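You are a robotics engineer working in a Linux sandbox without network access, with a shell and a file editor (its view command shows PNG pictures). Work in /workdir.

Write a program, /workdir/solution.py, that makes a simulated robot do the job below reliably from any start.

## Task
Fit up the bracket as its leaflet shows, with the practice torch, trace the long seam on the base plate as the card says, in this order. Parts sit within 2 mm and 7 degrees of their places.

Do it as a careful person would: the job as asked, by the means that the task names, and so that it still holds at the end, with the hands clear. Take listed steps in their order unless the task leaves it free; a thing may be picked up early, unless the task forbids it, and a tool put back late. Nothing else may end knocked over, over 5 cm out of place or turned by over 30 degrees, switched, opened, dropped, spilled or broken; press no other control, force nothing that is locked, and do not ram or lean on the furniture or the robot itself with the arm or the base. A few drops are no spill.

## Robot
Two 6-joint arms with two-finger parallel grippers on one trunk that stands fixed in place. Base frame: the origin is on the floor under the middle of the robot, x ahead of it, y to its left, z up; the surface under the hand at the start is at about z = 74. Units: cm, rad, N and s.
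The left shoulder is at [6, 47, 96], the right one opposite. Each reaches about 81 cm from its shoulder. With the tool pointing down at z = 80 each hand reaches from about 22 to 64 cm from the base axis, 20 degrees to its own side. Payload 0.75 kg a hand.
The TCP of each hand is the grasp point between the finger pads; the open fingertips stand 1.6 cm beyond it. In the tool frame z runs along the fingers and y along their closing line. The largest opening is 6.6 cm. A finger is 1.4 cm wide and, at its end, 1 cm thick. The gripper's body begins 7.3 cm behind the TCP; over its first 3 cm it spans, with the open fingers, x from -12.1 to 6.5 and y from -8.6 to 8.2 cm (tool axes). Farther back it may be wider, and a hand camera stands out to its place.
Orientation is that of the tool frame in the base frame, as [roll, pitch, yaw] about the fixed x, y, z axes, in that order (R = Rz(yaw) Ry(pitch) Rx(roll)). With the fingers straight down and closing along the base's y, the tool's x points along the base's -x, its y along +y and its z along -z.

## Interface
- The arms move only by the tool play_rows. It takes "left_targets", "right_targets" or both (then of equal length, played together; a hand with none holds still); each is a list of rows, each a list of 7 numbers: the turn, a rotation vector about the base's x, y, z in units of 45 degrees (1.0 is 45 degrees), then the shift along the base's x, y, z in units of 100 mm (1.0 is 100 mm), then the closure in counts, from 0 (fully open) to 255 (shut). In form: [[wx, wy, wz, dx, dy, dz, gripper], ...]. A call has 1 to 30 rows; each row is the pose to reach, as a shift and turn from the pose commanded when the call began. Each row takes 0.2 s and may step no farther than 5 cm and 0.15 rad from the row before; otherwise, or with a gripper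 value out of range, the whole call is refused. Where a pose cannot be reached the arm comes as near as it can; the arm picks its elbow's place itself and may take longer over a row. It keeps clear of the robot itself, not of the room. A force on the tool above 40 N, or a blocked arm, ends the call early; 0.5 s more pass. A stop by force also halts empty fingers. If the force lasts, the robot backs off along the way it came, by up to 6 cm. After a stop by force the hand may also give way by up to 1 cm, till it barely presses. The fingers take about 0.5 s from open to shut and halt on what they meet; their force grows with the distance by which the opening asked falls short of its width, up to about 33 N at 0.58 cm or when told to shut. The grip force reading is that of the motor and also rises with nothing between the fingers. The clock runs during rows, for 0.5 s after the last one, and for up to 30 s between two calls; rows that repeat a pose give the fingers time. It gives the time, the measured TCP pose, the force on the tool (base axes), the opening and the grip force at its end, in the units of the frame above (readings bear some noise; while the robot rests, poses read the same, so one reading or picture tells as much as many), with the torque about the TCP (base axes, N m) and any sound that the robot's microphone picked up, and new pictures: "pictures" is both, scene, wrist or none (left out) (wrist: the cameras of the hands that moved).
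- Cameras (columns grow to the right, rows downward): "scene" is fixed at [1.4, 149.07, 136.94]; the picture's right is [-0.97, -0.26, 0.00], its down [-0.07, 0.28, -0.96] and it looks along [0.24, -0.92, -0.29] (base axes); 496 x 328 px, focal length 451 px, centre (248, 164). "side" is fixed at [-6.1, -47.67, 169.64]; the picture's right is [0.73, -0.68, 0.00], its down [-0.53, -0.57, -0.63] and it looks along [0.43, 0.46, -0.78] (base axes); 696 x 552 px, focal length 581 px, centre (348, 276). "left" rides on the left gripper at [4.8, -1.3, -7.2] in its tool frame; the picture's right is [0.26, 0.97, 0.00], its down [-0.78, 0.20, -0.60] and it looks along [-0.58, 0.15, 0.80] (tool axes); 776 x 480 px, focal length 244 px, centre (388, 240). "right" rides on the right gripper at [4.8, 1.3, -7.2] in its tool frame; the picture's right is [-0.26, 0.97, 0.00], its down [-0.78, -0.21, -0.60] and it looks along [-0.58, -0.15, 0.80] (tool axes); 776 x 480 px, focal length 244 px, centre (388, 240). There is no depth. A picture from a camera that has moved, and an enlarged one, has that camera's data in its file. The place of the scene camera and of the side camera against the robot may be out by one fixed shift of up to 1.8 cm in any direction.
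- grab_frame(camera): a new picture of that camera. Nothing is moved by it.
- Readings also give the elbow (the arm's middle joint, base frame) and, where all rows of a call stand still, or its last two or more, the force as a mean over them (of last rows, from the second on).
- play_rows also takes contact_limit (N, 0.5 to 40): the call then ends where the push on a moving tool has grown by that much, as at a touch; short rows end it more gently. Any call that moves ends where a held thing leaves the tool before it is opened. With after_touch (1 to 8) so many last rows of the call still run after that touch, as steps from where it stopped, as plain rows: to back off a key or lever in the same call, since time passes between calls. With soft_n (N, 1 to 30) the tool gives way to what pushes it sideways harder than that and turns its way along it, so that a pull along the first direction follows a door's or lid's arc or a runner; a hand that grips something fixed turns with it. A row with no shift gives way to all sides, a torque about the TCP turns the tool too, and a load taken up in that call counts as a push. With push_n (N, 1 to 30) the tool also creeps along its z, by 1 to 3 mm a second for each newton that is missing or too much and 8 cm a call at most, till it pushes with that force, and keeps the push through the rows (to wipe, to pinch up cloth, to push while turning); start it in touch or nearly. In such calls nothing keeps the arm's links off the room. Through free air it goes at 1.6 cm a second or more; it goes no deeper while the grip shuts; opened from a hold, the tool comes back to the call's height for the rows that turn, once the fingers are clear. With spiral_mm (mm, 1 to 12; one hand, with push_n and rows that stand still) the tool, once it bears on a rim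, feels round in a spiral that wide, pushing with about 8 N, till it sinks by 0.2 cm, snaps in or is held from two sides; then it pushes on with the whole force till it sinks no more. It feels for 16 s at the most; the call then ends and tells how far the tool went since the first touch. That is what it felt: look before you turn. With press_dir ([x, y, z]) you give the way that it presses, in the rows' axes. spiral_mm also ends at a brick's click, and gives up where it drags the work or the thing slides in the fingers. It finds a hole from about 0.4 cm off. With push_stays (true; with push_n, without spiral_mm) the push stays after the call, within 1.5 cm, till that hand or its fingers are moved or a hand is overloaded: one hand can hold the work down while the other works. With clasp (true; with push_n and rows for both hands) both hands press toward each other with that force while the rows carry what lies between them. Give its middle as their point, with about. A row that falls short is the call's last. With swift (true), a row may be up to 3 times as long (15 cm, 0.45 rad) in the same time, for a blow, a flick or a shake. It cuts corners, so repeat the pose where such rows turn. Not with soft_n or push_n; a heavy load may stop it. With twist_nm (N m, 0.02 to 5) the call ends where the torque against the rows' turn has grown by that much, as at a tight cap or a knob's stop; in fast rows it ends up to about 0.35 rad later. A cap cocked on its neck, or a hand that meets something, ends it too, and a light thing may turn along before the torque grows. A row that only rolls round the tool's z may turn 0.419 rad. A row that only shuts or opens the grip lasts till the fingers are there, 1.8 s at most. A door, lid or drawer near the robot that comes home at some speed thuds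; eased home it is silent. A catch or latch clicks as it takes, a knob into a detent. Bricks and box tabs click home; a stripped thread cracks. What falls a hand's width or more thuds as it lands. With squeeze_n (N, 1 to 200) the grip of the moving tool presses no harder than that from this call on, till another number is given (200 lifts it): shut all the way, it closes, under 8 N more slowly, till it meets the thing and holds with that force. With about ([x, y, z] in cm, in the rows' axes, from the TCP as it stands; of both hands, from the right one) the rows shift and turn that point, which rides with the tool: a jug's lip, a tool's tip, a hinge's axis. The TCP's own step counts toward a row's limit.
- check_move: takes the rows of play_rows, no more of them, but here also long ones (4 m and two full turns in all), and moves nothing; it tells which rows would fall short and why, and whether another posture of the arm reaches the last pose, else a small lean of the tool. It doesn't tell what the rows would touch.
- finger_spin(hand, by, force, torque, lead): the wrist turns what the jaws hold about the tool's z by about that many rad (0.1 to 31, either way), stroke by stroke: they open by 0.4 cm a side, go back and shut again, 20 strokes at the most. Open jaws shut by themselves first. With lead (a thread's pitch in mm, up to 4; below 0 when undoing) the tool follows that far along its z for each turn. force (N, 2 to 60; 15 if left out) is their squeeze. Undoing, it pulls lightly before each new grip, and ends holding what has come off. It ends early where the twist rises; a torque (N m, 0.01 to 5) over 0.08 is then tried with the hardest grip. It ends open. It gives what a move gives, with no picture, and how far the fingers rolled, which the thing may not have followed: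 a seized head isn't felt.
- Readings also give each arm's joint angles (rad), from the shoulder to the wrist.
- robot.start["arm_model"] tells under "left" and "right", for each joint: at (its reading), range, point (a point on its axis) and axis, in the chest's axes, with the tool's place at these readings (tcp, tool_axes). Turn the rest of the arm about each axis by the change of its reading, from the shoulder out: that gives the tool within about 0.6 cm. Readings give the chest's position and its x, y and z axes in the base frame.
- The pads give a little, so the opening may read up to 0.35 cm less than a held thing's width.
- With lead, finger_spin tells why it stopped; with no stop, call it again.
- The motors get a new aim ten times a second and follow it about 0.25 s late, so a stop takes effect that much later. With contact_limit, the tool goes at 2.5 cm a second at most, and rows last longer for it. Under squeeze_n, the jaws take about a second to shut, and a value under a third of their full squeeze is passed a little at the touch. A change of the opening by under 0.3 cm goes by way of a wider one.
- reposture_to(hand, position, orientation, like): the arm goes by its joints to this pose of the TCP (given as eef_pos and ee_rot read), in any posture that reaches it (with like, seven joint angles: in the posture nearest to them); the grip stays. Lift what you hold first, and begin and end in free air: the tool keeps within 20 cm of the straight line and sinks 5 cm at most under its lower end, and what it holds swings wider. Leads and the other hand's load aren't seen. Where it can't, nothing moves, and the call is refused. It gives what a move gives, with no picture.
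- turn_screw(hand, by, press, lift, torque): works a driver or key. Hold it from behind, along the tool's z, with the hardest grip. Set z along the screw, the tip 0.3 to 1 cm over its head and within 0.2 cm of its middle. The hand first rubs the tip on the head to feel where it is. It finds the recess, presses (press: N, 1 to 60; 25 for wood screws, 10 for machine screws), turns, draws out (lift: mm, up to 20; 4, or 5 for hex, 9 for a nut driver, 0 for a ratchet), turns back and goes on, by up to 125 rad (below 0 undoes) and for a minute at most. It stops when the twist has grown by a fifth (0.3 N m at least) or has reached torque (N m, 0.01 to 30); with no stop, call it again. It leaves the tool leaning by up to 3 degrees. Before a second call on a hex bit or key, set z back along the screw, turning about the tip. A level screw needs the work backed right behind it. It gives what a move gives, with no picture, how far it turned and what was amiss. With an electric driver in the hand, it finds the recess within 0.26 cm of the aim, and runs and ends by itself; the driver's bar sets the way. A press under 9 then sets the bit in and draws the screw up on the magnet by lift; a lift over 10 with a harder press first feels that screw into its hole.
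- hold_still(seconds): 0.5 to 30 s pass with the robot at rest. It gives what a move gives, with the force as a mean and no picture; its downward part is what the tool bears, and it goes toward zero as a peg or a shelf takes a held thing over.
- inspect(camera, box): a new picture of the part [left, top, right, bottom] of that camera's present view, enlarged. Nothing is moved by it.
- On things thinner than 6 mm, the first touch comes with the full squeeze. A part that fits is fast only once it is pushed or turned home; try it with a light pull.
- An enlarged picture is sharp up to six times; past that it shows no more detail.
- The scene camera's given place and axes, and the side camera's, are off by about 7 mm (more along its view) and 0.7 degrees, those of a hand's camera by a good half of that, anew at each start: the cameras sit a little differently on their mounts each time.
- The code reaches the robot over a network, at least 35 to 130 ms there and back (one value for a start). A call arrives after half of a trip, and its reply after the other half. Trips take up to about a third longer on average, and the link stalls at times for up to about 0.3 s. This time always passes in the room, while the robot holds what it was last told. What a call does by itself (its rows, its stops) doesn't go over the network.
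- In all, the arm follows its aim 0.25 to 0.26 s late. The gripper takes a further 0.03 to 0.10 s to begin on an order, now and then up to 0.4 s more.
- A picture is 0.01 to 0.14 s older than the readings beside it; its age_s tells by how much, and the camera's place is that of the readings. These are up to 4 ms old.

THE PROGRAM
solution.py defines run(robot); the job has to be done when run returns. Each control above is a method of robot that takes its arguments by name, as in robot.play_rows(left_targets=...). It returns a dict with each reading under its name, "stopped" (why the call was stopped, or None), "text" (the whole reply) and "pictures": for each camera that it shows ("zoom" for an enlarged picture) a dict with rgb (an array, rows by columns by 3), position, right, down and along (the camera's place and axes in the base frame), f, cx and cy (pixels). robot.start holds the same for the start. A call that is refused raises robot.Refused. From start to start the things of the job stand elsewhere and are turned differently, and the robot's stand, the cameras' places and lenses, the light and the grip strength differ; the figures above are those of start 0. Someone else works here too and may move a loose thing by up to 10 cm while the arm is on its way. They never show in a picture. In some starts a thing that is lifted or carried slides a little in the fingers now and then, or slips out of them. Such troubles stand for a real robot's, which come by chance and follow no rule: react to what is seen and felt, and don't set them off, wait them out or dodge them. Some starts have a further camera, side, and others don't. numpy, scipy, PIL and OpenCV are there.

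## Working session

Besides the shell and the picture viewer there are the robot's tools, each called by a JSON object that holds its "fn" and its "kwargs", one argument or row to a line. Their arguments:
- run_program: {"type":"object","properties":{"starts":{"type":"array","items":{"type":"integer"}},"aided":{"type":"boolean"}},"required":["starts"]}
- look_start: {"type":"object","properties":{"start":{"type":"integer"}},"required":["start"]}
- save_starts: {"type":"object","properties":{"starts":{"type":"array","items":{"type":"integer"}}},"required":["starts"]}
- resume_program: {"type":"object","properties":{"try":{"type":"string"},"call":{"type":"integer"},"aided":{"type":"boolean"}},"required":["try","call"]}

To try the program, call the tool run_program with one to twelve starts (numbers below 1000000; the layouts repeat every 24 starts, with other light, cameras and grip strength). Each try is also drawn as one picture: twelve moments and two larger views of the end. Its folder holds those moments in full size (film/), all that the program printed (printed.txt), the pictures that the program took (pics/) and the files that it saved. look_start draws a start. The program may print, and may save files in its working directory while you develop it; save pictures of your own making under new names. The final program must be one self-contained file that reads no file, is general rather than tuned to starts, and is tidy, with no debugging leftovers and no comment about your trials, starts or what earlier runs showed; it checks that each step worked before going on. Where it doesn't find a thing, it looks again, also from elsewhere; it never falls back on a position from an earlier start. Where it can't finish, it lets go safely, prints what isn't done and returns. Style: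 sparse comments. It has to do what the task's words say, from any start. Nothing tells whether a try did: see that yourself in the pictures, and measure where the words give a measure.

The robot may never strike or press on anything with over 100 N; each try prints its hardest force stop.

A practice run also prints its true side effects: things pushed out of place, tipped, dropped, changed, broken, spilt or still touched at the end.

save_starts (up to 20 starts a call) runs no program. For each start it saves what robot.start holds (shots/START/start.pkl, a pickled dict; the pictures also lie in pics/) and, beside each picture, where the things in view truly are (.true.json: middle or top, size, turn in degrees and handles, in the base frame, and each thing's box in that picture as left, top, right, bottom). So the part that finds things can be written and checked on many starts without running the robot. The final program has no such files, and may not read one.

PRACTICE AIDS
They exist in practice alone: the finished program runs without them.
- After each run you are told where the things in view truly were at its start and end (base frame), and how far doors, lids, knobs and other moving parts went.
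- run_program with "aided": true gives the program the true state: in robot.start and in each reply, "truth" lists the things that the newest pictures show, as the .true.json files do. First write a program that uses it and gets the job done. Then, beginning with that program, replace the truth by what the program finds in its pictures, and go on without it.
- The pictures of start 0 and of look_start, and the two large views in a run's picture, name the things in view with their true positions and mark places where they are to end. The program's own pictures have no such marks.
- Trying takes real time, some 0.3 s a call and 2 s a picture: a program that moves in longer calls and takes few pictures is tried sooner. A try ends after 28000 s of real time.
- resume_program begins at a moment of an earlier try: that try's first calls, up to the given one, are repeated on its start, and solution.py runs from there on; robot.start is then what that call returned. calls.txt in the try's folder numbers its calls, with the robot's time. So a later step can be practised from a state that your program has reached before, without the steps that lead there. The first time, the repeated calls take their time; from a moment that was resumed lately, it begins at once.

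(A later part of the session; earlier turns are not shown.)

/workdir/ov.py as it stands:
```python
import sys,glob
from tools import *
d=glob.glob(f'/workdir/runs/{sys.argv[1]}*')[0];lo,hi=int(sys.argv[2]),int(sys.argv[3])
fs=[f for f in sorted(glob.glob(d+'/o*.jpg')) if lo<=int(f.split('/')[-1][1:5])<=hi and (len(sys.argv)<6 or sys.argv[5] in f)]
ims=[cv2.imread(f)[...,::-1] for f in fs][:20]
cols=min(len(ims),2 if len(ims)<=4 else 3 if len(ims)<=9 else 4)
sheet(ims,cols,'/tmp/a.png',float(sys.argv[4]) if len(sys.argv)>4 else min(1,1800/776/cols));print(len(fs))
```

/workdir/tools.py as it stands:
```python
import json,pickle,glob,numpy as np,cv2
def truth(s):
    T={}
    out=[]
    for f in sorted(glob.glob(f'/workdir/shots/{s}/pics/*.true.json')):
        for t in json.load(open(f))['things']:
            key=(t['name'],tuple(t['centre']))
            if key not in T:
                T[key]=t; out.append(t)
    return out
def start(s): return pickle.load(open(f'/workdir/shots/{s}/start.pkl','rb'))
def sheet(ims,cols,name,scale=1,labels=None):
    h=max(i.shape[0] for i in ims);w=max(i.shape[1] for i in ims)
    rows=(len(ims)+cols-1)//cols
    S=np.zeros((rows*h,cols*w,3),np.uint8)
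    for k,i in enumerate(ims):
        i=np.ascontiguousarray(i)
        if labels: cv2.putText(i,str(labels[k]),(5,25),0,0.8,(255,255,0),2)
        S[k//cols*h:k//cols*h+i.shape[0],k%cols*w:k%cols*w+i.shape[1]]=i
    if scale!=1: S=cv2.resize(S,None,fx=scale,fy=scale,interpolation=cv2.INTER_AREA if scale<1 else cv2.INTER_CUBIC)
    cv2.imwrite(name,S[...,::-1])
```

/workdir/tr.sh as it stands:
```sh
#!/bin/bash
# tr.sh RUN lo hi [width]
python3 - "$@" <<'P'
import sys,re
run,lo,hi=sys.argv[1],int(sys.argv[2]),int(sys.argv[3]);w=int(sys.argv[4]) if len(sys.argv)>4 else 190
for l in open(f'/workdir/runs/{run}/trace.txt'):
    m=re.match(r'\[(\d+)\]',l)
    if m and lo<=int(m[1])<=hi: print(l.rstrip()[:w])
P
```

{"fn": "run_program", "kwargs": {
  "starts": [147,148,149,150,151,152,153,154,186,160],
  "aided": true
}}

```text
start 147: the program ran to its end; ended at 1331 s after 634 calls; force stops 0; side effects: none; picture: runs/045_start147/film.png
truly, at the start (base frame, cm): base plate middle [35.7, 23.4, 76.7], turned -81.0 degrees; web plate middle [56.9, 26.7, 77.9], turned -81.0 degrees; small gusset middle [46.1, 28.2, 77.5], turned 9.0 degrees; end plate middle [47.5, 22.0, 78.2], turned 9.0 degrees; red lock pin middle [56.0, 15.4, 77.4], turned -164.0 degrees; red lock pin middle [27.4, -0.6, 76.2], turned -39.0 degrees; practice torch middle [42.5, -39.1, 75.5], turned -165.0 degrees; torch run card middle [69.3, -27.1, 87.3], turned -73.0 degrees
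truly, at the end (base frame, cm): base plate middle [46.6, -4.0, 77.1], turned -90.0 degrees; web plate middle [48.3, -3.6, 80.1], turned 90.0 degrees; small gusset middle [46.1, 1.7, 79.7], turned 0.0 degrees; end plate middle [46.6, -11.1, 80.4], turned 0.0 degrees; red lock pin middle [46.6, 5.7, 77.7], turned 142.0 degrees; red lock pin middle [46.6, -13.7, 77.6], turned 19.0 degrees; practice torch middle [42.5, -39.1, 75.5], turned -158.0 degrees; teal mailer left inner wall middle [33.6, -53.4, 74.1], turned to -0.0 degrees (shut 90.0, open 0.0); teal mailer left wall top middle [33.6, -56.5, 74.1], turned to -0.0 degrees (shut 90.0, open 0.0); cream parts board middle [45.1, 24.8, 75.7], turned -81.0 degrees; teal mailer left outer wall middle [33.6, -59.7, 74.1], turned to -0.0 degrees (shut 90.0, open 0.0); teal mailer left back ear middle [41.5, -60.8, 74.1], turned to 0.0 degrees (shut 90.0, open 0.0); teal mailer left front ear middle [25.7, -60.8, 74.1], turned to -0.0 degrees (shut 90.0, open 0.0); teal mailer left lid wing middle [49.6, -61.7, 74.1], turned to 0.0 degrees (shut 90.0, open 0.0)
truly, parts that move: teal mailer left inner wall turns from 90 (shut) to 0 (open) degrees: -0 at the start, -0 to -0 on the way, -0 at the end; teal mailer left wall top turns from 90 (shut) to 0 (open) degrees: -0 at the start, -0 to -0 on the way, -0 at the end; teal mailer left outer wall turns from 90 (shut) to 0 (open) degrees: -0 at the start, -0 to -0 on the way, -0 at the end; teal mailer left back ear turns from 90 (shut) to 0 (open) degrees: 0 at the start, 0 to 0 on the way, 0 at the end; teal mailer left front ear turns from 90 (shut) to 0 (open) degrees: -0 at the start, -0 to -0 on the way, -0 at the end; teal mailer left lid wing turns from 90 (shut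) to 0 (open) degrees: 0 at the start, 0 to 0 on the way, 0 at the end; teal mailer back wall turns from 90 (shut) to 0 (open) degrees: -0 at the start, -0 to -0 on the way, -0 at the end; teal mailer lid turns from 90 (shut) to 0 (open) degrees: -0 at the start, -0 to -0 on the way, -0 at the end

start 148: the program ran to its end; ended at 874 s after 448 calls; force stops 0; side effects: none; picture: runs/045_start148/film.png
truly, at the start (base frame, cm): base plate middle [32.5, 2.2, 76.7], turned -82.0 degrees; web plate middle [53.8, 5.3, 77.9], turned -82.0 degrees; small gusset middle [43.0, 7.0, 77.5], turned 8.0 degrees; end plate middle [44.3, 0.7, 78.2], turned 8.0 degrees; red lock pin middle [50.7, -18.6, 77.2], turned 140.0 degrees; red lock pin middle [42.4, -25.3, 76.2], turned 131.0 degrees; practice torch middle [46.8, -39.9, 75.5], turned -88.0 degrees; torch run card middle [71.1, -53.4, 87.3], turned -90.0 degrees
truly, at the end (base frame, cm): base plate middle [51.7, -23.9, 77.1], turned -90.0 degrees; web plate middle [53.3, -23.5, 80.1], turned -90.0 degrees; small gusset middle [51.1, -18.1, 79.7], turned 0.0 degrees; end plate middle [51.7, -31.1, 80.4], turned 0.0 degrees; red lock pin middle [51.6, -33.7, 77.7], turned -139.0 degrees; red lock pin middle [51.6, -14.3, 77.6], turned 133.0 degrees; practice torch middle [46.8, -40.0, 75.5], turned -87.0 degrees
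truly, parts that move: teal mailer left inner wall turns from 90 (shut) to 0 (open) degrees: -0 at the start, -0 to -0 on the way, -0 at the end; teal mailer left wall top turns from 90 (shut) to 0 (open) degrees: -0 at the start, -0 to -0 on the way, -0 at the end; teal mailer left outer wall turns from 90 (shut) to 0 (open) degrees: -0 at the start, -0 to -0 on the way, -0 at the end; teal mailer left back ear turns from 90 (shut) to 0 (open) degrees: 0 at the start, 0 to 0 on the way, 0 at the end; teal mailer left lid wing turns from 90 (shut) to 0 (open) degrees: 0 at the start, 0 to 0 on the way, 0 at the end; teal mailer left front ear turns from 90 (shut) to 0 (open) degrees: -0 at the start, -0 to -0 on the way, -0 at the end

start 149: the program ran to its end; ended at 1069 s after 547 calls; force stops 0; side effects: none; picture: runs/045_start149/film.png
truly, at the start (base frame, cm): base plate middle [37.1, -11.8, 74.8], turned -137.0 degrees; web plate middle [56.8, 14.0, 77.9], turned -92.0 degrees; small gusset middle [46.5, 17.6, 77.5], turned -2.0 degrees; end plate middle [46.7, 11.2, 78.2], turned -2.0 degrees; red lock pin middle [51.6, 29.1, 76.2], turned 76.0 degrees; red lock pin middle [54.9, -19.2, 77.2], turned 72.0 degrees; practice torch middle [37.8, -22.6, 75.8], turned 121.0 degrees; cream parts board middle [44.9, 14.4, 75.7], turned -92.0 degrees
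truly, at the end (base frame, cm): base plate middle [51.6, -14.0, 77.1], turned -90.0 degrees; web plate middle [53.2, -13.6, 80.1], turned -90.0 degrees; small gusset middle [51.0, -8.2, 79.7], turned 0.0 degrees; end plate middle [51.6, -21.1, 80.4], turned 0.0 degrees; red lock pin middle [51.6, -4.3, 77.6], turned 124.0 degrees; red lock pin middle [51.6, -23.7, 77.6], turned -4.0 degrees; practice torch middle [52.2, -43.1, 75.5], turned 158.0 degrees; teal mailer left inner wall middle [38.6, -63.4, 74.1], turned to -0.0 degrees (shut 90.0, open 0.0); teal mailer left wall top middle [38.6, -66.5, 74.1], turned to -0.0 degrees (shut 90.0, open 0.0)
truly, parts that move: teal mailer left inner wall turns from 90 (shut) to 0 (open) degrees: -0 at the start, -0 to -0 on the way, -0 at the end; teal mailer left outer wall turns from 90 (shut) to 0 (open) degrees: -0 at the start, -0 to -0 on the way, -0 at the end; teal mailer left back ear turns from 90 (shut) to 0 (open) degrees: 0 at the start, 0 to 0 on the way, 0 at the end; teal mailer left lid wing turns from 90 (shut) to 0 (open) degrees: 0 at the start, 0 to 0 on the way, 0 at the end; teal mailer left front ear turns from 90 (shut) to 0 (open) degrees: -0 at the start, -0 to -0 on the way, -0 at the end; teal mailer back wall turns from 90 (shut) to 0 (open) degrees: -0 at the start, -0 to -0 on the way, -0 at the end; teal mailer left wall top turns from 90 (shut) to 0 (open) degrees: -0 at the start, -0 to -0 on the way, -0 at the end; teal mailer lid turns from 90 (shut) to 0 (open) degrees: -0 at the start, -0 to -0 on the way, -0 at the end

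start 150: the program ran to its end; ended at 1114 s after 495 calls; force stops 0; side effects: none; picture: runs/045_start150/film.png
truly, at the start (base frame, cm): base plate middle [37.0, 12.3, 76.7], turned -99.0 degrees; web plate middle [58.3, 9.0, 77.9], turned -99.0 degrees; small gusset middle [48.4, 13.8, 77.5], turned -9.0 degrees; end plate middle [47.9, 7.4, 78.2], turned -9.0 degrees; red lock pin middle [51.8, -0.1, 77.4], turned 81.0 degrees; red lock pin middle [38.8, -10.8, 76.2], turned -171.0 degrees; practice torch middle [34.1, -26.2, 75.5], turned 138.0 degrees; cream parts board middle [46.4, 10.9, 75.7], turned -99.0 degrees; torch run card middle [65.0, -49.7, 87.3], turned -106.0 degrees
truly, at the end (base frame, cm): base plate middle [51.7, -19.0, 77.1], turned -90.0 degrees; web plate middle [53.3, -18.6, 80.1], turned -90.0 degrees; small gusset middle [48.5, 13.8, 77.5], turned -9.0 degrees; end plate middle [47.9, 7.4, 78.2], turned -9.0 degrees; red lock pin middle [51.6, -28.7, 77.6], turned 102.0 degrees; red lock pin middle [51.6, -9.3, 77.7], turned -117.0 degrees; practice torch middle [34.1, -26.2, 75.5], turned 138.0 degrees; torch run card middle [65.0, -49.7, 87.3], turned -106.0 degrees
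truly, parts that move: teal mailer left inner wall turns from 90 (shut) to 0 (open) degrees: -0 at the start, -0 to -0 on the way, -0 at the end; teal mailer left wall top turns from 90 (shut) to 0 (open) degrees: -0 at the start, -0 to -0 on the way, -0 at the end; teal mailer left outer wall turns from 90 (shut) to 0 (open) degrees: -0 at the start, -0 to -0 on the way, -0 at the end
Stopped: no way to move the gusset
Not done: gusset, end, seam

start 151: the program ran to its end; ended at 1137 s after 516 calls; force stops 0; side effects: none; picture: runs/045_start151/film.png
truly, at the start (base frame, cm): base plate middle [33.1, 16.7, 76.7], turned -96.0 degrees; web plate middle [54.5, 14.6, 77.9], turned -96.0 degrees; small gusset middle [44.4, 18.8, 77.5], turned -6.0 degrees; end plate middle [44.2, 12.4, 78.2], turned -6.0 degrees; red lock pin middle [63.6, 15.2, 76.2], turned -144.0 degrees; red lock pin middle [55.1, 25.7, 77.4], turned 143.0 degrees; practice torch middle [35.9, -12.3, 75.5], turned 147.0 degrees; cream parts board middle [42.5, 15.8, 75.7], turned -96.0 degrees
truly, at the end (base frame, cm): base plate middle [51.7, -13.9, 77.1], turned -90.0 degrees; web plate middle [53.3, -13.5, 80.1], turned -90.0 degrees; small gusset middle [51.1, -8.1, 79.7], turned 0.0 degrees; end plate middle [51.7, -21.1, 80.4], turned 0.0 degrees; red lock pin middle [51.6, -23.7, 77.6], turned -175.0 degrees; red lock pin middle [51.6, -4.3, 77.6], turned 86.0 degrees; practice torch middle [35.9, -12.1, 75.5], turned 147.0 degrees; teal mailer left inner wall middle [38.6, -63.4, 74.1], turned to -0.0 degrees (shut 90.0, open 0.0); cream parts board middle [42.6, 15.8, 75.7], turned -96.0 degrees
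truly, parts that move: teal mailer left inner wall turns from 90 (shut) to 0 (open) degrees: -0 at the start, -0 to -0 on the way, -0 at the end

start 152: the program ran to its end; ended at 1568 s after 742 calls; force stops 0; side effects: none; picture: runs/045_start152/film.png
truly, at the start (base frame, cm): base plate middle [34.5, 12.6, 76.7], turned -93.0 degrees; web plate middle [56.0, 11.5, 77.9], turned -93.0 degrees; small gusset middle [45.7, 15.2, 77.5], turned -3.0 degrees; end plate middle [45.8, 8.8, 78.2], turned -3.0 degrees; red lock pin middle [42.2, -3.3, 76.2], turned 116.0 degrees; red lock pin middle [29.5, -18.8, 76.2], turned 47.0 degrees; practice torch middle [56.0, -25.3, 76.1], turned -130.0 degrees; cream parts board middle [44.0, 12.1, 75.7], turned -93.0 degrees
truly, at the end (base frame, cm): base plate middle [51.6, -19.0, 77.1], turned -90.0 degrees; web plate middle [58.6, -19.2, 75.1], turned -82.0 degrees; small gusset middle [51.0, -13.2, 79.7], turned 0.0 degrees; end plate middle [32.3, -5.1, 77.6], turned 0.0 degrees; red lock pin middle [51.6, -9.3, 77.7], turned 171.0 degrees; red lock pin middle [51.6, -28.7, 77.6], turned 180.0 degrees; practice torch middle [35.8, -20.9, 75.5], turned 35.0 degrees
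truly, parts that move: teal mailer left inner wall turns from 90 (shut) to 0 (open) degrees: -0 at the start, -0 to -0 on the way, -0 at the end; teal mailer left wall top turns from 90 (shut) to 0 (open) degrees: -0 at the start, -0 to -0 on the way, -0 at the end
Stopped: no way to move the web
Not done: web, end, seam

start 153: the program ran to its end; ended at 1265 s after 623 calls; force stops 0; side effects: none; picture: runs/045_start153/film.png
truly, at the start (base frame, cm): base plate middle [40.6, 12.8, 76.7], turned -89.0 degrees; web plate middle [62.1, 13.2, 77.9], turned -89.0 degrees; small gusset middle [51.6, 16.2, 77.5], turned 1.0 degrees; end plate middle [52.2, 9.8, 78.2], turned 1.0 degrees; red lock pin middle [46.9, 22.9, 77.4], turned -65.0 degrees; red lock pin middle [30.8, 1.3, 76.2], turned -108.0 degrees; practice torch middle [56.8, -32.4, 75.5], turned -91.0 degrees; cream parts board middle [50.1, 13.0, 75.7], turned -89.0 degrees
truly, at the end (base frame, cm): base plate middle [56.6, -14.0, 77.1], turned -90.0 degrees; web plate middle [58.2, -13.6, 80.1], turned -90.0 degrees; small gusset middle [56.1, -8.2, 79.7], turned 0.0 degrees; end plate middle [56.6, -21.1, 80.4], turned 0.0 degrees; red lock pin middle [56.6, -4.3, 77.6], turned -138.0 degrees; red lock pin middle [56.6, -23.7, 77.6], turned -93.0 degrees; practice torch middle [40.0, -17.5, 75.5], turned 1.0 degrees; teal mailer left inner wall middle [43.6, -63.4, 74.1], turned to -0.0 degrees (shut 90.0, open 0.0)
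truly, parts that move: teal mailer left inner wall turns from 90 (shut) to 0 (open) degrees: -0 at the start, -0 to -0 on the way, -0 at the end; teal mailer left wall top turns from 90 (shut) to 0 (open) degrees: -0 at the start, -0 to -0 on the way, -0 at the end; teal mailer left back ear turns from 90 (shut) to 0 (open) degrees: 0 at the start, 0 to 0 on the way, 0 at the end; teal mailer left outer wall turns from 90 (shut) to 0 (open) degrees: -0 at the start, -0 to -0 on the way, -0 at the end; teal mailer left lid wing turns from 90 (shut) to 0 (open) degrees: 0 at the start, 0 to 0 on the way, 0 at the end

start 154: the program ran to its end; ended at 867 s after 457 calls; force stops 0; side effects: none; picture: runs/045_start154/film.png
truly, at the start (base frame, cm): base plate middle [34.0, 10.2, 76.7], turned -93.0 degrees; web plate middle [55.4, 9.1, 77.9], turned -93.0 degrees; small gusset middle [45.2, 12.8, 77.5], turned -3.0 degrees; end plate middle [45.3, 6.4, 78.2], turned -3.0 degrees; red lock pin middle [52.0, 25.9, 76.2], turned -128.0 degrees; red lock pin middle [36.3, -10.1, 76.2], turned 58.0 degrees; practice torch middle [36.1, -28.3, 75.5], turned -41.0 degrees; cream parts board middle [43.4, 9.7, 75.7], turned -93.0 degrees
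truly, at the end (base frame, cm): base plate middle [51.6, -19.0, 77.1], turned -90.0 degrees; web plate middle [53.2, -18.6, 80.1], turned -90.0 degrees; small gusset middle [51.0, -13.1, 79.7], turned 0.0 degrees; end plate middle [51.6, -26.1, 80.4], turned 0.0 degrees; red lock pin middle [51.6, -9.3, 77.6], turned 144.0 degrees; red lock pin middle [51.6, -28.7, 77.6], turned 22.0 degrees; practice torch middle [36.0, -28.2, 75.5], turned -41.0 degrees
truly, parts that move: teal mailer left inner wall turns from 90 (shut) to 0 (open) degrees: -0 at the start, -0 to -0 on the way, -0 at the end; teal mailer left wall top turns from 90 (shut) to 0 (open) degrees: -0 at the start, -0 to -0 on the way, -0 at the end; teal mailer left outer wall turns from 90 (shut) to 0 (open) degrees: -0 at the start, -0 to -0 on the way, -0 at the end

start 186: the program ran to its end; ended at 822 s after 467 calls; force stops 0; side effects: none; picture: runs/045_start186/film.png
truly, at the start (base frame, cm): base plate middle [45.6, 35.0, 76.7], turned -94.0 degrees; web plate middle [67.0, 33.5, 77.9], turned -94.0 degrees; small gusset middle [56.8, 37.4, 77.5], turned -4.0 degrees; end plate middle [56.8, 31.0, 78.2], turned -4.0 degrees; red lock pin middle [63.5, 30.7, 77.4], turned -93.0 degrees; red lock pin middle [42.8, 17.3, 76.2], turned -46.0 degrees; practice torch middle [37.8, -5.5, 75.5], turned -34.0 degrees; cream parts board middle [55.1, 34.4, 75.7], turned -94.0 degrees
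truly, at the end (base frame, cm): base plate middle [56.6, 6.0, 77.1], turned -90.0 degrees; web plate middle [58.3, 6.4, 80.1], turned -90.0 degrees; small gusset middle [56.1, 11.7, 79.7], turned 1.0 degrees; end plate middle [56.7, -1.2, 80.4], turned 0.0 degrees; red lock pin middle [56.6, 15.7, 77.6], turned -134.0 degrees; red lock pin middle [56.6, -3.7, 77.6], turned 9.0 degrees; practice torch middle [35.0, -1.2, 75.5], turned -33.0 degrees; teal mailer left inner wall middle [43.6, -43.4, 74.1], turned to -0.0 degrees (shut 90.0, open 0.0); teal mailer left front ear middle [35.7, -50.7, 74.1], turned to -0.0 degrees (shut 90.0, open 0.0); teal mailer left wall top middle [43.6, -46.5, 74.1], turned to -0.0 degrees (shut 90.0, open 0.0); teal mailer left outer wall middle [43.6, -49.7, 74.1], turned to -0.0 degrees (shut 90.0, open 0.0); cream parts board middle [55.1, 34.4, 75.7], turned -94.0 degrees; teal mailer left back ear middle [51.5, -50.7, 74.1], turned to 0.0 degrees (shut 90.0, open 0.0); teal mailer front wall middle [35.6, -62.0, 74.1], turned to 0.0 degrees (shut 90.0, open 0.0); teal mailer middle [43.6, -62.0, 74.1], turned -90.0 degrees
truly, parts that move: teal mailer left inner wall turns from 90 (shut) to 0 (open) degrees: -0 at the start, -0 to -0 on the way, -0 at the end; teal mailer left front ear turns from 90 (shut) to 0 (open) degrees: -0 at the start, -0 to -0 on the way, -0 at the end; teal mailer left wall top turns from 90 (shut) to 0 (open) degrees: -0 at the start, -0 to -0 on the way, -0 at the end; teal mailer left outer wall turns from 90 (shut) to 0 (open) degrees: -0 at the start, -0 to -0 on the way, -0 at the end; teal mailer left back ear turns from 90 (shut) to 0 (open) degrees: 0 at the start, 0 to 0 on the way,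 0 at the end; teal mailer front wall turns from 90 (shut) to 0 (open) degrees: 0 at the start, 0 to 0 on the way, 0 at the end; teal mailer left lid wing turns from 90 (shut) to 0 (open) degrees: 0 at the start, 0 to 0 on the way, 0 at the end

start 160: the program ran to its end; ended at 1137 s after 546 calls; force stops 0; side effects: none; picture: runs/045_start160/film.png
truly, at the start (base frame, cm): base plate middle [39.6, 6.6, 76.7], turned -88.0 degrees; web plate middle [61.1, 7.5, 77.9], turned -88.0 degrees; small gusset middle [50.5, 10.2, 77.5], turned 2.0 degrees; end plate middle [51.2, 3.9, 78.2], turned 2.0 degrees; red lock pin middle [42.2, -8.5, 76.2], turned -79.0 degrees; red lock pin middle [30.1, 1.0, 76.2], turned -142.0 degrees; practice torch middle [54.8, -30.6, 75.6], turned -122.0 degrees; cream parts board middle [49.1, 7.0, 75.7], turned -88.0 degrees
truly, at the end (base frame, cm): base plate middle [56.6, -23.9, 77.1], turned -90.0 degrees; web plate middle [58.2, -23.5, 80.1], turned -90.0 degrees; small gusset middle [56.1, -18.1, 79.7], turned 0.0 degrees; end plate middle [56.7, -31.0, 80.4], turned 0.0 degrees; red lock pin middle [56.6, -14.3, 77.6], turned -31.0 degrees; red lock pin middle [56.6, -33.7, 77.7], turned 126.0 degrees; practice torch middle [36.6, -24.7, 75.5], turned 3.0 degrees
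truly, parts that move: teal mailer left inner wall turns from 90 (shut) to 0 (open) degrees: -0 at the start, -0 to -0 on the way, -0 at the end; teal mailer left wall top turns from 90 (shut) to 0 (open) degrees: -0 at the start, -0 to -0 on the way, -0 at the end; teal mailer left outer wall turns from 90 (shut) to 0 (open) degrees: -0 at the start, -0 to -0 on the way, -0 at the end
```

```bash
cd /workdir; python3 sm.py 045 | cut -c1-700; grep "bearings" runs/045*/trace.txt | cut -c10-110
```

```text
start147 missboard,base,web,end,gusset,pin0,pin1 missboard,base,web,end,gusset,pin1 missboard,base,gusset,pin1 missboard,base,pin1 !218 Troublenot found: board, base, pin 1 misspin1 |253 base |292 pin 0 snap |339 pin 1 snap |385 web passR |447 gusset |489 end passR |546 seam tip0.28 bead1.0/1.0 cpu473
start148 |38 base |115 pin 0 snap |156 pin 1 snap |204 web passR |284 gusset |321 end |366 seam tip0.32 bead1.0/1.0 cpu181
start149 misspin1 |65 base STOP !133 Lostbase |156 base |193 pin 0 snap |238 pin 0 snap |283 web passR |342 gusset slid passR |401 end |444 seam tip0.26 bead1.0/1.0 cpu307
start150 missrest,torch,base missrest,torch misstorch |99 base !106 Lostend may have been moved missend |190 base passR |256 pin 0 !262 Lostend may have been moved |278 pin 0 snap |321 pin 1 !327 Lostgusset may have been moved |339 pin 1 snap |381 web !381 Troubleno way to move web |396 web passR |457 gusset !457 Troubleno way to move gusset |469 gusset !469 Troubleno way to move gusset |477 gusset !477 Troubleno way to move gusset |485 gusset !485 Troubl ...  gusset |493 gusset !493 Troubleno way to move gusset cpu440
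start151 |50 base passR |108 pin 0 layR snap |182 pin 0 layR snap |257 web passR |322 gusset passR |382 end |423 seam tip0.33 bead1.0/1.0 cpu502
start152 |50 base STOP !61 Losttorch |80 base STOP !89 Losttorch |109 base !120 Losttorch |135 base passR |208 pin 0 snap |255 pin 1 snap |303 web passR thud STOP !320 Lostweb |347 web passL passR |432 gusset passR |491 end passR slid |551 end passL passR slid |632 web !639 Lostweb |666 web STOP !683 Lostend |708 web !708 Troubleno way to move web |716 web !716 Troubleno way to move web |724 web !724 Troubleno way to move web |732 web !732 Troubleno way to move web |740 web !740 Troubleno way to move web cpu463
start153 |50 base passR |107 pin 0 snap |152 pin 1 snap |199 web passR |263 gusset passR |325 end passR |383 seam passL tip0.36 passR bead1.0/0.93 !528 Troublebead has gaps |538 seam tip0.34 bead1.0/1.0 cpu315
start154 |50 base passR |106 pin 0 snap |146 pin 0 snap |190 web passR |252 gusset passR |314 end |355 seam tip0.37 bead1.0/1.0 cpu241
start160 misstorch |67 base passR |151 pin 0 snap |196 pin 1 snap |240 web passR slid |306 gusset passR |364 end slid |421 seam !433 Losttorch |453 seam tip0.33 bead1.0/1.0 cpu296
start186 misspin1 |63 base slid |104 pin 0 snap |143 pin 0 snap |186 web |226 gusset |266 end STOP !276 Lostend |294 end |334 seam passL STOP !349 Losttorch |369 seam tip0.32 bead1.0/1.0 cpu207
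start150/trace.txt:[97] bearings right 0.5797873650206639 0.7464982540839289
start150/trace.txt:[106] bearings right 0.5732489442987552 0.5914854533980772
start150/trace.txt:[119] bearings left 0.5668411627130014 0.6211149103460756
start150/trace.txt:[121] bearings left 0.4701563158088365 0.46402738343581357
start150/trace.txt:[213] bearings left 0.5175824504370392 0.4582818763148136
start150/trace.txt:[213] bearings right 0.479038151771889 0.465969236978225
start150/trace.txt:[216] bearings right 0.5010797925281845 0.5068766606302845
start150/trace.txt:[216] bearings left 0.5237558438055352 0.49941549398336177
start150/trace.txt:[228] bearings right 0.4190617266675707 0.4470201977621564
start150/trace.txt:[228] bearings left 0.5536792148170245 0.5690250669103746
start150/trace.txt:[234] bearings right 0.5756175512273599 0.5537450910648113
start150/trace.txt:[240] bearings right 0.5045476870617861 0.5377358241435298
start150/trace.txt:[251] bearings right 0.5033002700099992 0.49075074247177736
start150/trace.txt:[256] bearings right 0.5656350093976654 0.5684103960832736
start150/trace.txt:[274] bearings right 0.5066312385360702 0.5044628542091709
start150/trace.txt:[345] bearings right 0.5760357250756799 0.5502862987695575
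start151/trace.txt:[228] bearings right 0.5786264694577002 0.5797502909007637
start152/trace.txt:[632] bearings side 0.5407103390705452 0.5596022516680079
```

```bash
cd /workdir; ./tr.sh 045_start150 0 110 | grep -v "fine\|hunt\|travel" | grep "trial\|search\|missing\|x1.0\|bear" | cut -c1-170 | head -90
```

```text
[5] see left x1.0 left finger -1:0.90/0.51 left finger 1:0.94/0.51
[9] see right x1.0 right finger -1:0.86/0.23 right finger 1:0.92/0.22
[13] search jig [([43.0, -19.0], 0.4), ([43.0, -24.0], 0.28), ([44.0, -15.0], 0.22), ([46.0, -19.0], 0.2), ([46.0, -19.0], 0.19)]
[16] trial jig [ 51.58 -19.2   74.  ] [-0. -0.  1.] [0.84 0.83 0.61] True
[16] see left x1.0 jig:0.80/0.01
[16] see right x1.0 jig:0.73/0.02
[16] search card [([65.0, -50.0], 0.26), ([80.0, 7.0], 0.14), ([63.0, -51.0], 0.14), ([58.0, -44.0], 0.13), ([62.0, -60.0], 0.12)]
[18] trial card [ 65.14 -49.78  74.  ] [ 0. -0.  1.] [1.   0.88] True
[18] search leaflet [([80.0, 2.0], 0.51), ([81.0, 13.0], 0.26), ([79.0, -8.0], 0.26), ([80.0, -18.0], 0.25), ([77.0, 3.0], 0.23)]
[20] trial leaflet [79.24  2.02 74.01] [ 0. -0.  1.] [0.91 0.84] True
[20] search board [([49.0, 10.0], 0.5), ([44.0, 11.0], 0.38), ([38.0, 12.0], 0.31), ([55.0, 9.0], 0.22), ([45.0, 14.0], 0.2)]
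[22] trial board [49.   10.17 74.  ] [-0. -0.  1.] [0.63 0.52] True
[22] search rest [([37.0, -43.0], 0.32), ([36.0, -41.0], 0.17), ([38.0, 31.0], 0.16), ([38.0, -45.0], 0.15), ([47.0, -43.0], 0.15)]
[23] trial rest [ 36.65 -43.08  74.  ] [-0. -0.  1.] [0.73] True
[25] trial base [39.63 11.73 76.7 ] [-0. -0.  1.] [0.17 0.12] True
[25] trial base [39.63 11.73 76.7 ] [0. 0. 1.] [0.21 0.19] True
[25] trial base [39.63 11.73 76.7 ] [-0.  0. -1.] [0.24 0.2 ] True
[25] trial base [39.63 11.73 76.7 ] [ 0. -0. -1.] [0.18 0.14] True
[27] trial web [60.84  8.2  75.2 ] [-0.    0.28  0.96] [0.49 0.36] False
[29] trial end [50.46  6.85 75.2 ] [-0.    0.02  1.  ] [0.67 0.05] False
[29] trial end [50.3   6.88 75.07] [-0.02 -0.02  1.  ] [0.93 0.24] False
[31] trial gusset [51.   13.09 75.2 ] [-0.  0.  1.] [0.23 0.15] False
[31] trial gusset [51.   13.09 75.2 ] [ 0. -0.  1.] [0.41 0.17] False
[31] search torch [([37.0, -22.0], 0.43), ([38.0, -23.0], 0.36), ([37.0, -23.0], 0.18), ([37.0, -23.0], 0.18), ([33.0, -61.0], 0.15)]
[32] trial torch [ 37.2  -22.82  76.63] [-0.01  0.22  0.97] [0.8] True
[32] trial torch [ 37.27 -22.97  76.48] [-0.01  0.23  0.97] [0.81] False
[32] trial torch [ 37.18 -22.77  76.67] [-0.01  0.22  0.97] [0.81] True
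[32] search base [([37.0, 12.0], 0.62), ([36.0, 12.0], 0.59), ([37.0, 12.0], 0.53), ([37.0, 12.0], 0.51), ([36.0, 12.0], 0.51)]
[34] trial base [36.88 12.23 76.49] [-0. -0.  1.] [0.9  0.45] True
[34] trial base [36.88 12.23 76.49] [-0.  0. -1.] [0.72 0.38] True
[34] trial base [36.89 12.23 76.47] [-0. -0.  1.] [0.9  0.45] True
[34] trial base [36.89 12.23 76.48] [-0. -0.  1.] [0.9  0.45] True
[36] trial base [36.89 12.23 76.49] [-0. -0.  1.] [0.9  0.45] True
[36] trial base [35.67 11.86 78.14] [ 0.01  0.31 -0.95] [0.51 0.1 ] False
[36] trial base [36.89 12.2  76.47] [ 0.01 -0.   -1.  ] [0.74 0.34] True
[36] trial base [36.89 12.18 76.54] [-0. -0. -1.] [0.74 0.33] True
[38] trial base [43.13 10.19 75.8 ] [-0.06 -0.04  1.  ] [0.41 0.34] True
[38] trial base [43.11 10.24 75.69] [0.08 0.08 0.99] [0.38 0.31] False
[38] trial base [43.07 11.24 75.24] [ 0.01 -0.31  0.95] [0.38 0.38] False
[38] trial base [43.69 11.46 75.09] [0.03 0.01 1.  ] [0.37 0.32] False
[38] search web [([71.0, 12.0], 0.67), ([70.0, 12.0], 0.63), ([59.0, 8.0], 0.6), ([73.0, 11.0], 0.59), ([41.0, 10.0], 0.59)]
[40] trial web [69.01  9.82 75.61] [ 0.32 -0.77  0.56] [0.88 0.73] False
[40] trial web [69.51 11.08 75.29] [ 0.35 -0.77  0.53] [0.85 0.69] False
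[40] trial web [67.17 12.83 77.23] [-0.23  0.76 -0.6 ] [0.65 0.58] False
[40] trial web [72.91 11.28 71.49] [-0.28  0.75  0.6 ] [0.71 0.68] False
[42] trial web [58.16  8.74 74.9 ] [-0.01  0.01  1.  ] [0.98 0.81] True
[42] trial web [58.25  8.72 74.89] [ 0.01 -0.01  1.  ] [0.98 0.81] True
[42] trial web [58.09  8.75 74.91] [ 0.01 -0.01  1.  ] [0.98 0.81] True
[42] trial web [61.66  7.9  77.22] [-0.05 -1.    0.05] [0.62 0.35] False
[42] search gusset [([73.0, 9.0], 0.82), ([73.0, 8.0], 0.78), ([72.0, 10.0], 0.77), ([71.0, 5.0], 0.76), ([48.0, 13.0], 0.74)]
[44] trial gusset [68.21  8.09 75.99] [-0.12 -0.76  0.64] [0.76 0.75] False
[44] trial gusset [68.6   7.34 75.67] [ 0.43 -0.76  0.49] [0.72 0.67] False
[44] trial gusset [69.79  8.79 74.75] [ 0.36 -0.76  0.54] [0.73 0.69] True
[44] trial gusset [69.96  7.28 74.34] [-0.35 -0.73  0.59] [0.69 0.54] True
[44] search pin 0 [([38.0, -11.0], 0.7), ([52.0, -0.0], 0.63), ([38.0, -11.0], 0.63), ([51.0, -1.0], 0.54), ([40.0, -11.0], 0.43)]
[46] trial pin 0 [ 38.56 -10.33  75.72] [ 0.01 -0.02  1.  ] [0.89 0.59] True
[46] search pin 1 [([52.0, 0.0], 0.63), ([51.0, 0.0], 0.58), ([51.0, 0.0], 0.58), ([50.0, -0.0], 0.42), ([53.0, -0.0], 0.42)]
[48] trial pin 1 [51.66  0.36 76.88] [ 0.02 -0.04  1.  ] [0.98 0.83] True
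[48] missing ['rest', 'torch', 'base'] []
[55] see left x1.0 jig:0.86/0.61 card:0.91/0.90
[55] see right x1.0 board:0.76/2.22
[55] search rest [([37.0, -42.0], 0.34), ([31.0, 10.0], 0.14), ([37.0, -40.0], 0.14), ([31.0, 12.0], 0.13), ([37.0, -42.0], 0.13)]
[56] trial rest [ 36.62 -42.39  73.99] [-0.  0.  1.] [0.73] True
[56] search torch [([38.0, -22.0], 0.27), ([50.0, -66.0], 0.18), ([48.0, -61.0], 0.17), ([49.0, -64.0], 0.17), ([50.0, -66.0], 0.17)]
[58] trial torch [ 37.04 -21.66  76.98] [0.   0.21 0.98] [0.86 0.25] True
[58] trial torch [ 36.98 -21.77  76.94] [0.01 0.21 0.98] [0.85 0.25] True
[59] trial torch [ 50.23 -67.2   77.22] [ 0.98 -0.09  0.18] [0.38] False
[59] trial torch [ 50.73 -66.5   77.4 ] [ 0.98 -0.07  0.18] [0.39] False
[59] trial torch [ 49.98 -66.42  77.22] [ 1.   -0.01  0.01] [0.37] False
[59] trial torch [ 48.83 -65.26  77.33] [1.   0.02 0.01] [0.36] False
[60] trial torch [ 48.73 -64.63  77.45] [1.   0.03 0.01] [0.39] False
[60] trial torch [ 48.14 -61.96  77.96] [ 1.   -0.03 -0.01] [0.41] False
[60] trial torch [ 49.48 -64.25  77.55] [-1.   -0.02  0.03] [0.41] False
[60] trial torch [ 49.16 -62.    78.02] [-1.   -0.04 -0.01] [0.43] False
[60] missing ['rest', 'torch', 'base'] []
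[66] see left x1.0 jig:0.77/0.38 leaflet:0.81/0.59 board:0.64/0.44
[66] see right x1.0 jig:0.79/0.91 card:0.96/0.75 leaflet:0.86/1.22 board:0.55/1.16
[66] search rest [([36.0, -43.0], 0.23), ([39.0, -43.0], 0.16), ([37.0, -43.0], 0.16), ([37.0, -40.0], 0.16), ([46.0, -41.0], 0.16)]
[67] trial rest [ 36.32 -42.85  74.  ] [-0. -0.  1.] [0.84] True
[69] trial base [39.32 12.31 76.71] [ 0. -0.  1.] [0.16 0.14] True
[69] trial base [39.32 12.31 76.71] [-0.  0.  1.] [0.19 0.19] True
[69] trial base [39.32 12.31 76.71] [ 0.  0. -1.] [0.24 0.2 ] True
[69] trial base [39.32 12.31 76.71] [-0. -0. -1.] [0.17 0.14] True
[69] search torch [([37.0, -24.0], 0.23), ([36.0, -21.0], 0.23), ([35.0, -17.0], 0.21), ([39.0, -26.0], 0.21), ([36.0, -26.0], 0.21)]
[70] trial torch [ 37.02 -23.17  76.36] [0.02 0.23 0.97] [0.8] False
[70] trial torch [ 36.85 -22.47  76.86] [-0.08  0.22  0.97] [0.83] True
[70] trial torch [ 36.89 -22.96  76.57] [0.19 0.23 0.95] [0.79] False
[70] trial torch [ 36.81 -22.38  76.92] [-0.07  0.22  0.97] [0.82] True
[71] trial torch [ 36.59 -21.68  77.45] [-0.13  0.19  0.97] [0.8] True
[71] trial torch [ 36.49 -21.45  77.69] [-0.18  0.18  0.97] [0.79] False
```

```bash
cd /workdir; python3 ov.py 045_start150 457 470 0.58
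```

```text
8
```

View /tmp/a.png

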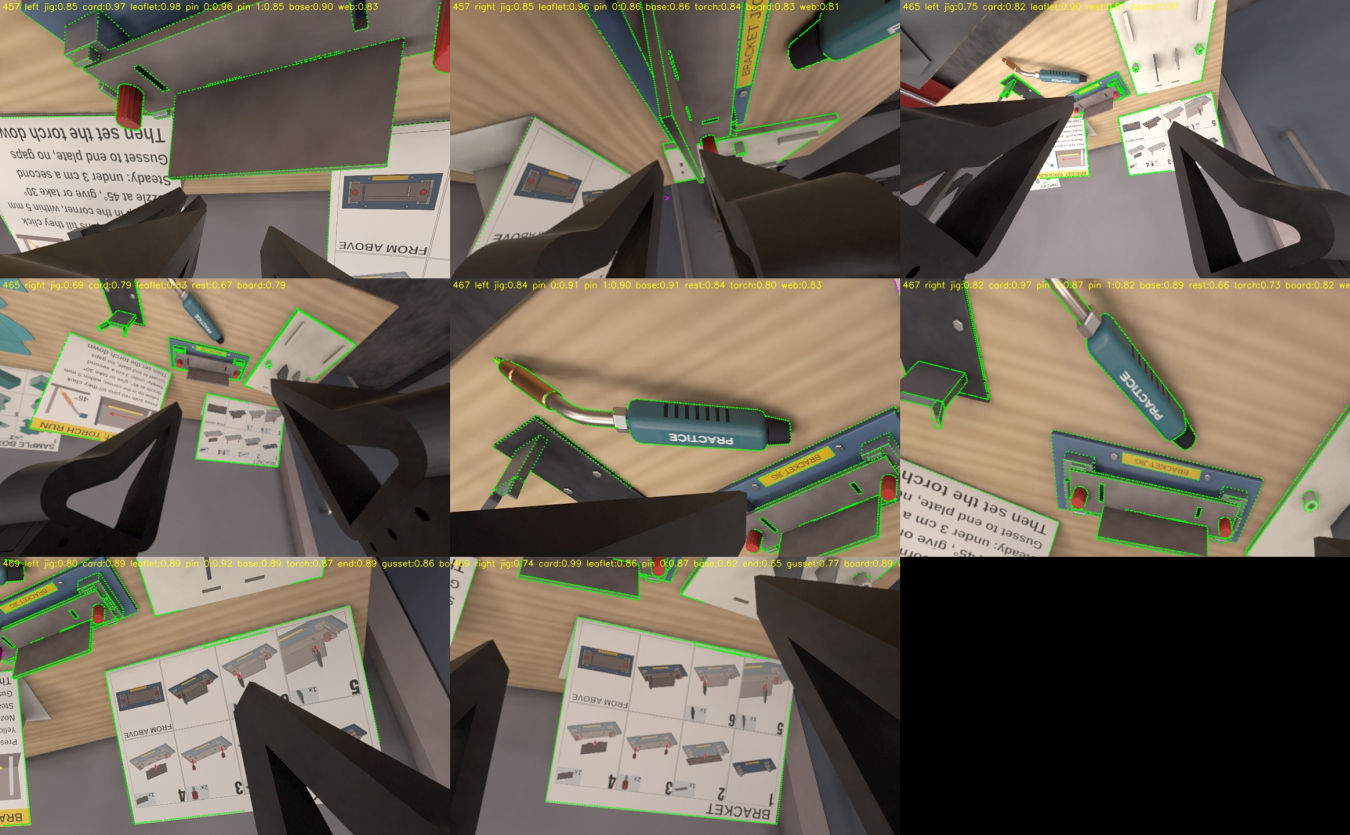

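```bash
cd /workdir; grep -h "trial board" runs/0[234]*/trace.txt | sed 's/.*\] \[\(.*\)\] .*/\1/' | sort -n | awk 'NR<=34 || NR%15==0' | tr '\n' '|'; echo; grep "search board\|trial board\|missing\|x1.0" runs/045_start147/trace.txt | cut -c1-150 | head -40
```

```text
0.17 0.17|0.19|0.19|0.2|0.2  0.13|0.21 0.2 |0.21 0.2 |0.22 0.17|0.24|0.25|0.27|0.3  0.21|0.3  0.22|0.3  0.25|0.31|0.33|0.33|0.33 0.27|0.43 0.34|0.46|0.54|0.55|0.55 0.41|0.57 0.51|0.58|0.59|0.59 0.4 |0.59 0.41|0.59 0.46|0.6  0.32|0.6  0.54|0.6  0.57 0.51|0.61 0.61|0.62 0.57 0.57|0.76 0.76 0.73|0.83 0.77|0.86 0.8  0.8 |0.87 0.86 0.79|0.89 0.86 0.78|0.91 0.8  0.72|0.92 0.79 0.74|
[5] see left x1.0 left finger -1:0.88/0.84 left finger 1:0.92/0.84
[9] see right x1.0 right finger -1:0.88/0.21 right finger 1:0.95/0.21
[16] see left x1.0 jig:0.71/0.01
[16] see right x1.0 jig:0.75/0.01
[20] search board [([45.0, 25.0], 0.29), ([73.0, -2.0], 0.23), ([37.0, 25.0], 0.22), ([74.0, -68.0], 0.22), ([74.0, -68.0], 0.2)]
[21] trial board [44.98 25.19 74.  ] [ 0. -0.  1.] [0.77] True
[23] trial board [72.91 -1.87 74.  ] [ 0. -0.  1.] [0.33 0.27] True
[24] trial board [37.38 25.18 74.  ] [-0.  0.  1.] [0.33] True
[36] missing ['board', 'base', 'web', 'end', 'gusset', 'pin 0', 'pin 1'] []
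[42] see left x1.0 jig:0.78/0.25 card:0.80/0.55 rest:0.65/0.40
[42] see right x1.0 jig:0.80/0.81 leaflet:0.68/1.09
[42] search board [([46.0, 25.0], 0.29), ([35.0, 26.0], 0.21), ([62.0, -26.0], 0.19), ([64.0, -26.0], 0.18), ([61.0, -25.0], 0.18)]
[43] trial board [45.4  25.06 74.  ] [-0. -0.  1.] [0.76] True
[44] trial board [34.89 25.99 74.  ] [-0. -0.  1.] [0.46] True
[45] trial board [ 62.18 -25.89  74.  ] [-0.  0.  1.] [0.54] True
[50] missing ['board', 'base', 'web', 'end', 'gusset', 'pin 1'] []
[56] see left x1.0 jig:0.74/0.35 leaflet:0.88/0.47 rest:0.65/0.27
[56] see right x1.0 jig:0.77/0.21 card:0.73/0.35 leaflet:0.78/0.40
[56] search board [([48.0, 26.0], 0.5), ([41.0, 25.0], 0.37), ([54.0, 27.0], 0.25), ([46.0, 23.0], 0.24), ([47.0, 30.0], 0.22)]
[58] trial board [47.7 25.7 74. ] [ 0. -0.  1.] [0.61 0.61] True
[60] trial board [42.61 24.93 73.99] [-0. -0.  1.] [0.55 0.41] True
[62] missing ['board', 'base', 'web', 'end', 'gusset', 'pin 1'] []
[68] see left x1.0 jig:0.82/0.19 card:0.82/0.17 rest:0.68/0.20
[68] see right x1.0 jig:0.86/0.06 leaflet:0.31/0.14
[68] search board [([45.0, 25.0], 0.25), ([61.0, -68.0], 0.17), ([69.0, -72.0], 0.17), ([57.0, -61.0], 0.17), ([63.0, -68.0], 0.17)]
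[69] trial board [45.18 25.22 74.  ] [ 0. -0.  1.] [0.77] True
[70] trial board [ 61.16 -68.26  74.  ] [-0.  0.  1.] [0.19] True
[71] trial board [ 69.41 -71.59  74.  ] [-0.  0.  1.] [0.19] True
[74] missing ['board', 'base', 'web', 'end', 'gusset', 'pin 1'] []
[81] see left x1.0 jig:0.76/0.27 card:0.71/0.31 leaflet:0.90/0.28 rest:0.66/0.29
[81] see right x1.0 jig:0.76/0.20 card:0.90/0.36 leaflet:0.95/0.30 rest:0.56/0.23
[81] search board [([74.0, -68.0], 0.25), ([71.0, -70.0], 0.22), ([71.0, -2.0], 0.2), ([72.0, -68.0], 0.19), ([72.0, -46.0], 0.18)]
[83] trial board [ 73.78 -68.49  74.  ] [-0. -0.  1.] [0.3  0.25] True
[85] trial board [ 70.68 -69.95  74.  ] [-0. -0.  1.] [0.22 0.17] True
[87] trial board [70.62 -1.66 74.  ] [-0. -0.  1.] [0.17 0.17] True
[113] missing ['board', 'base', 'web', 'end', 'gusset', 'pin 1'] []
[119] see left x1.0 leaflet:0.97/0.24
[119] see right x1.0 leaflet:0.77/0.25
[119] search board [([73.0, 7.0], 0.14), ([77.0, -2.0], 0.13), ([63.0, 4.0], 0.13), ([70.0, -1.0], 0.13), ([71.0, -9.0], 0.12)]
[123] see left x1.0 base:0.49/0.00
```

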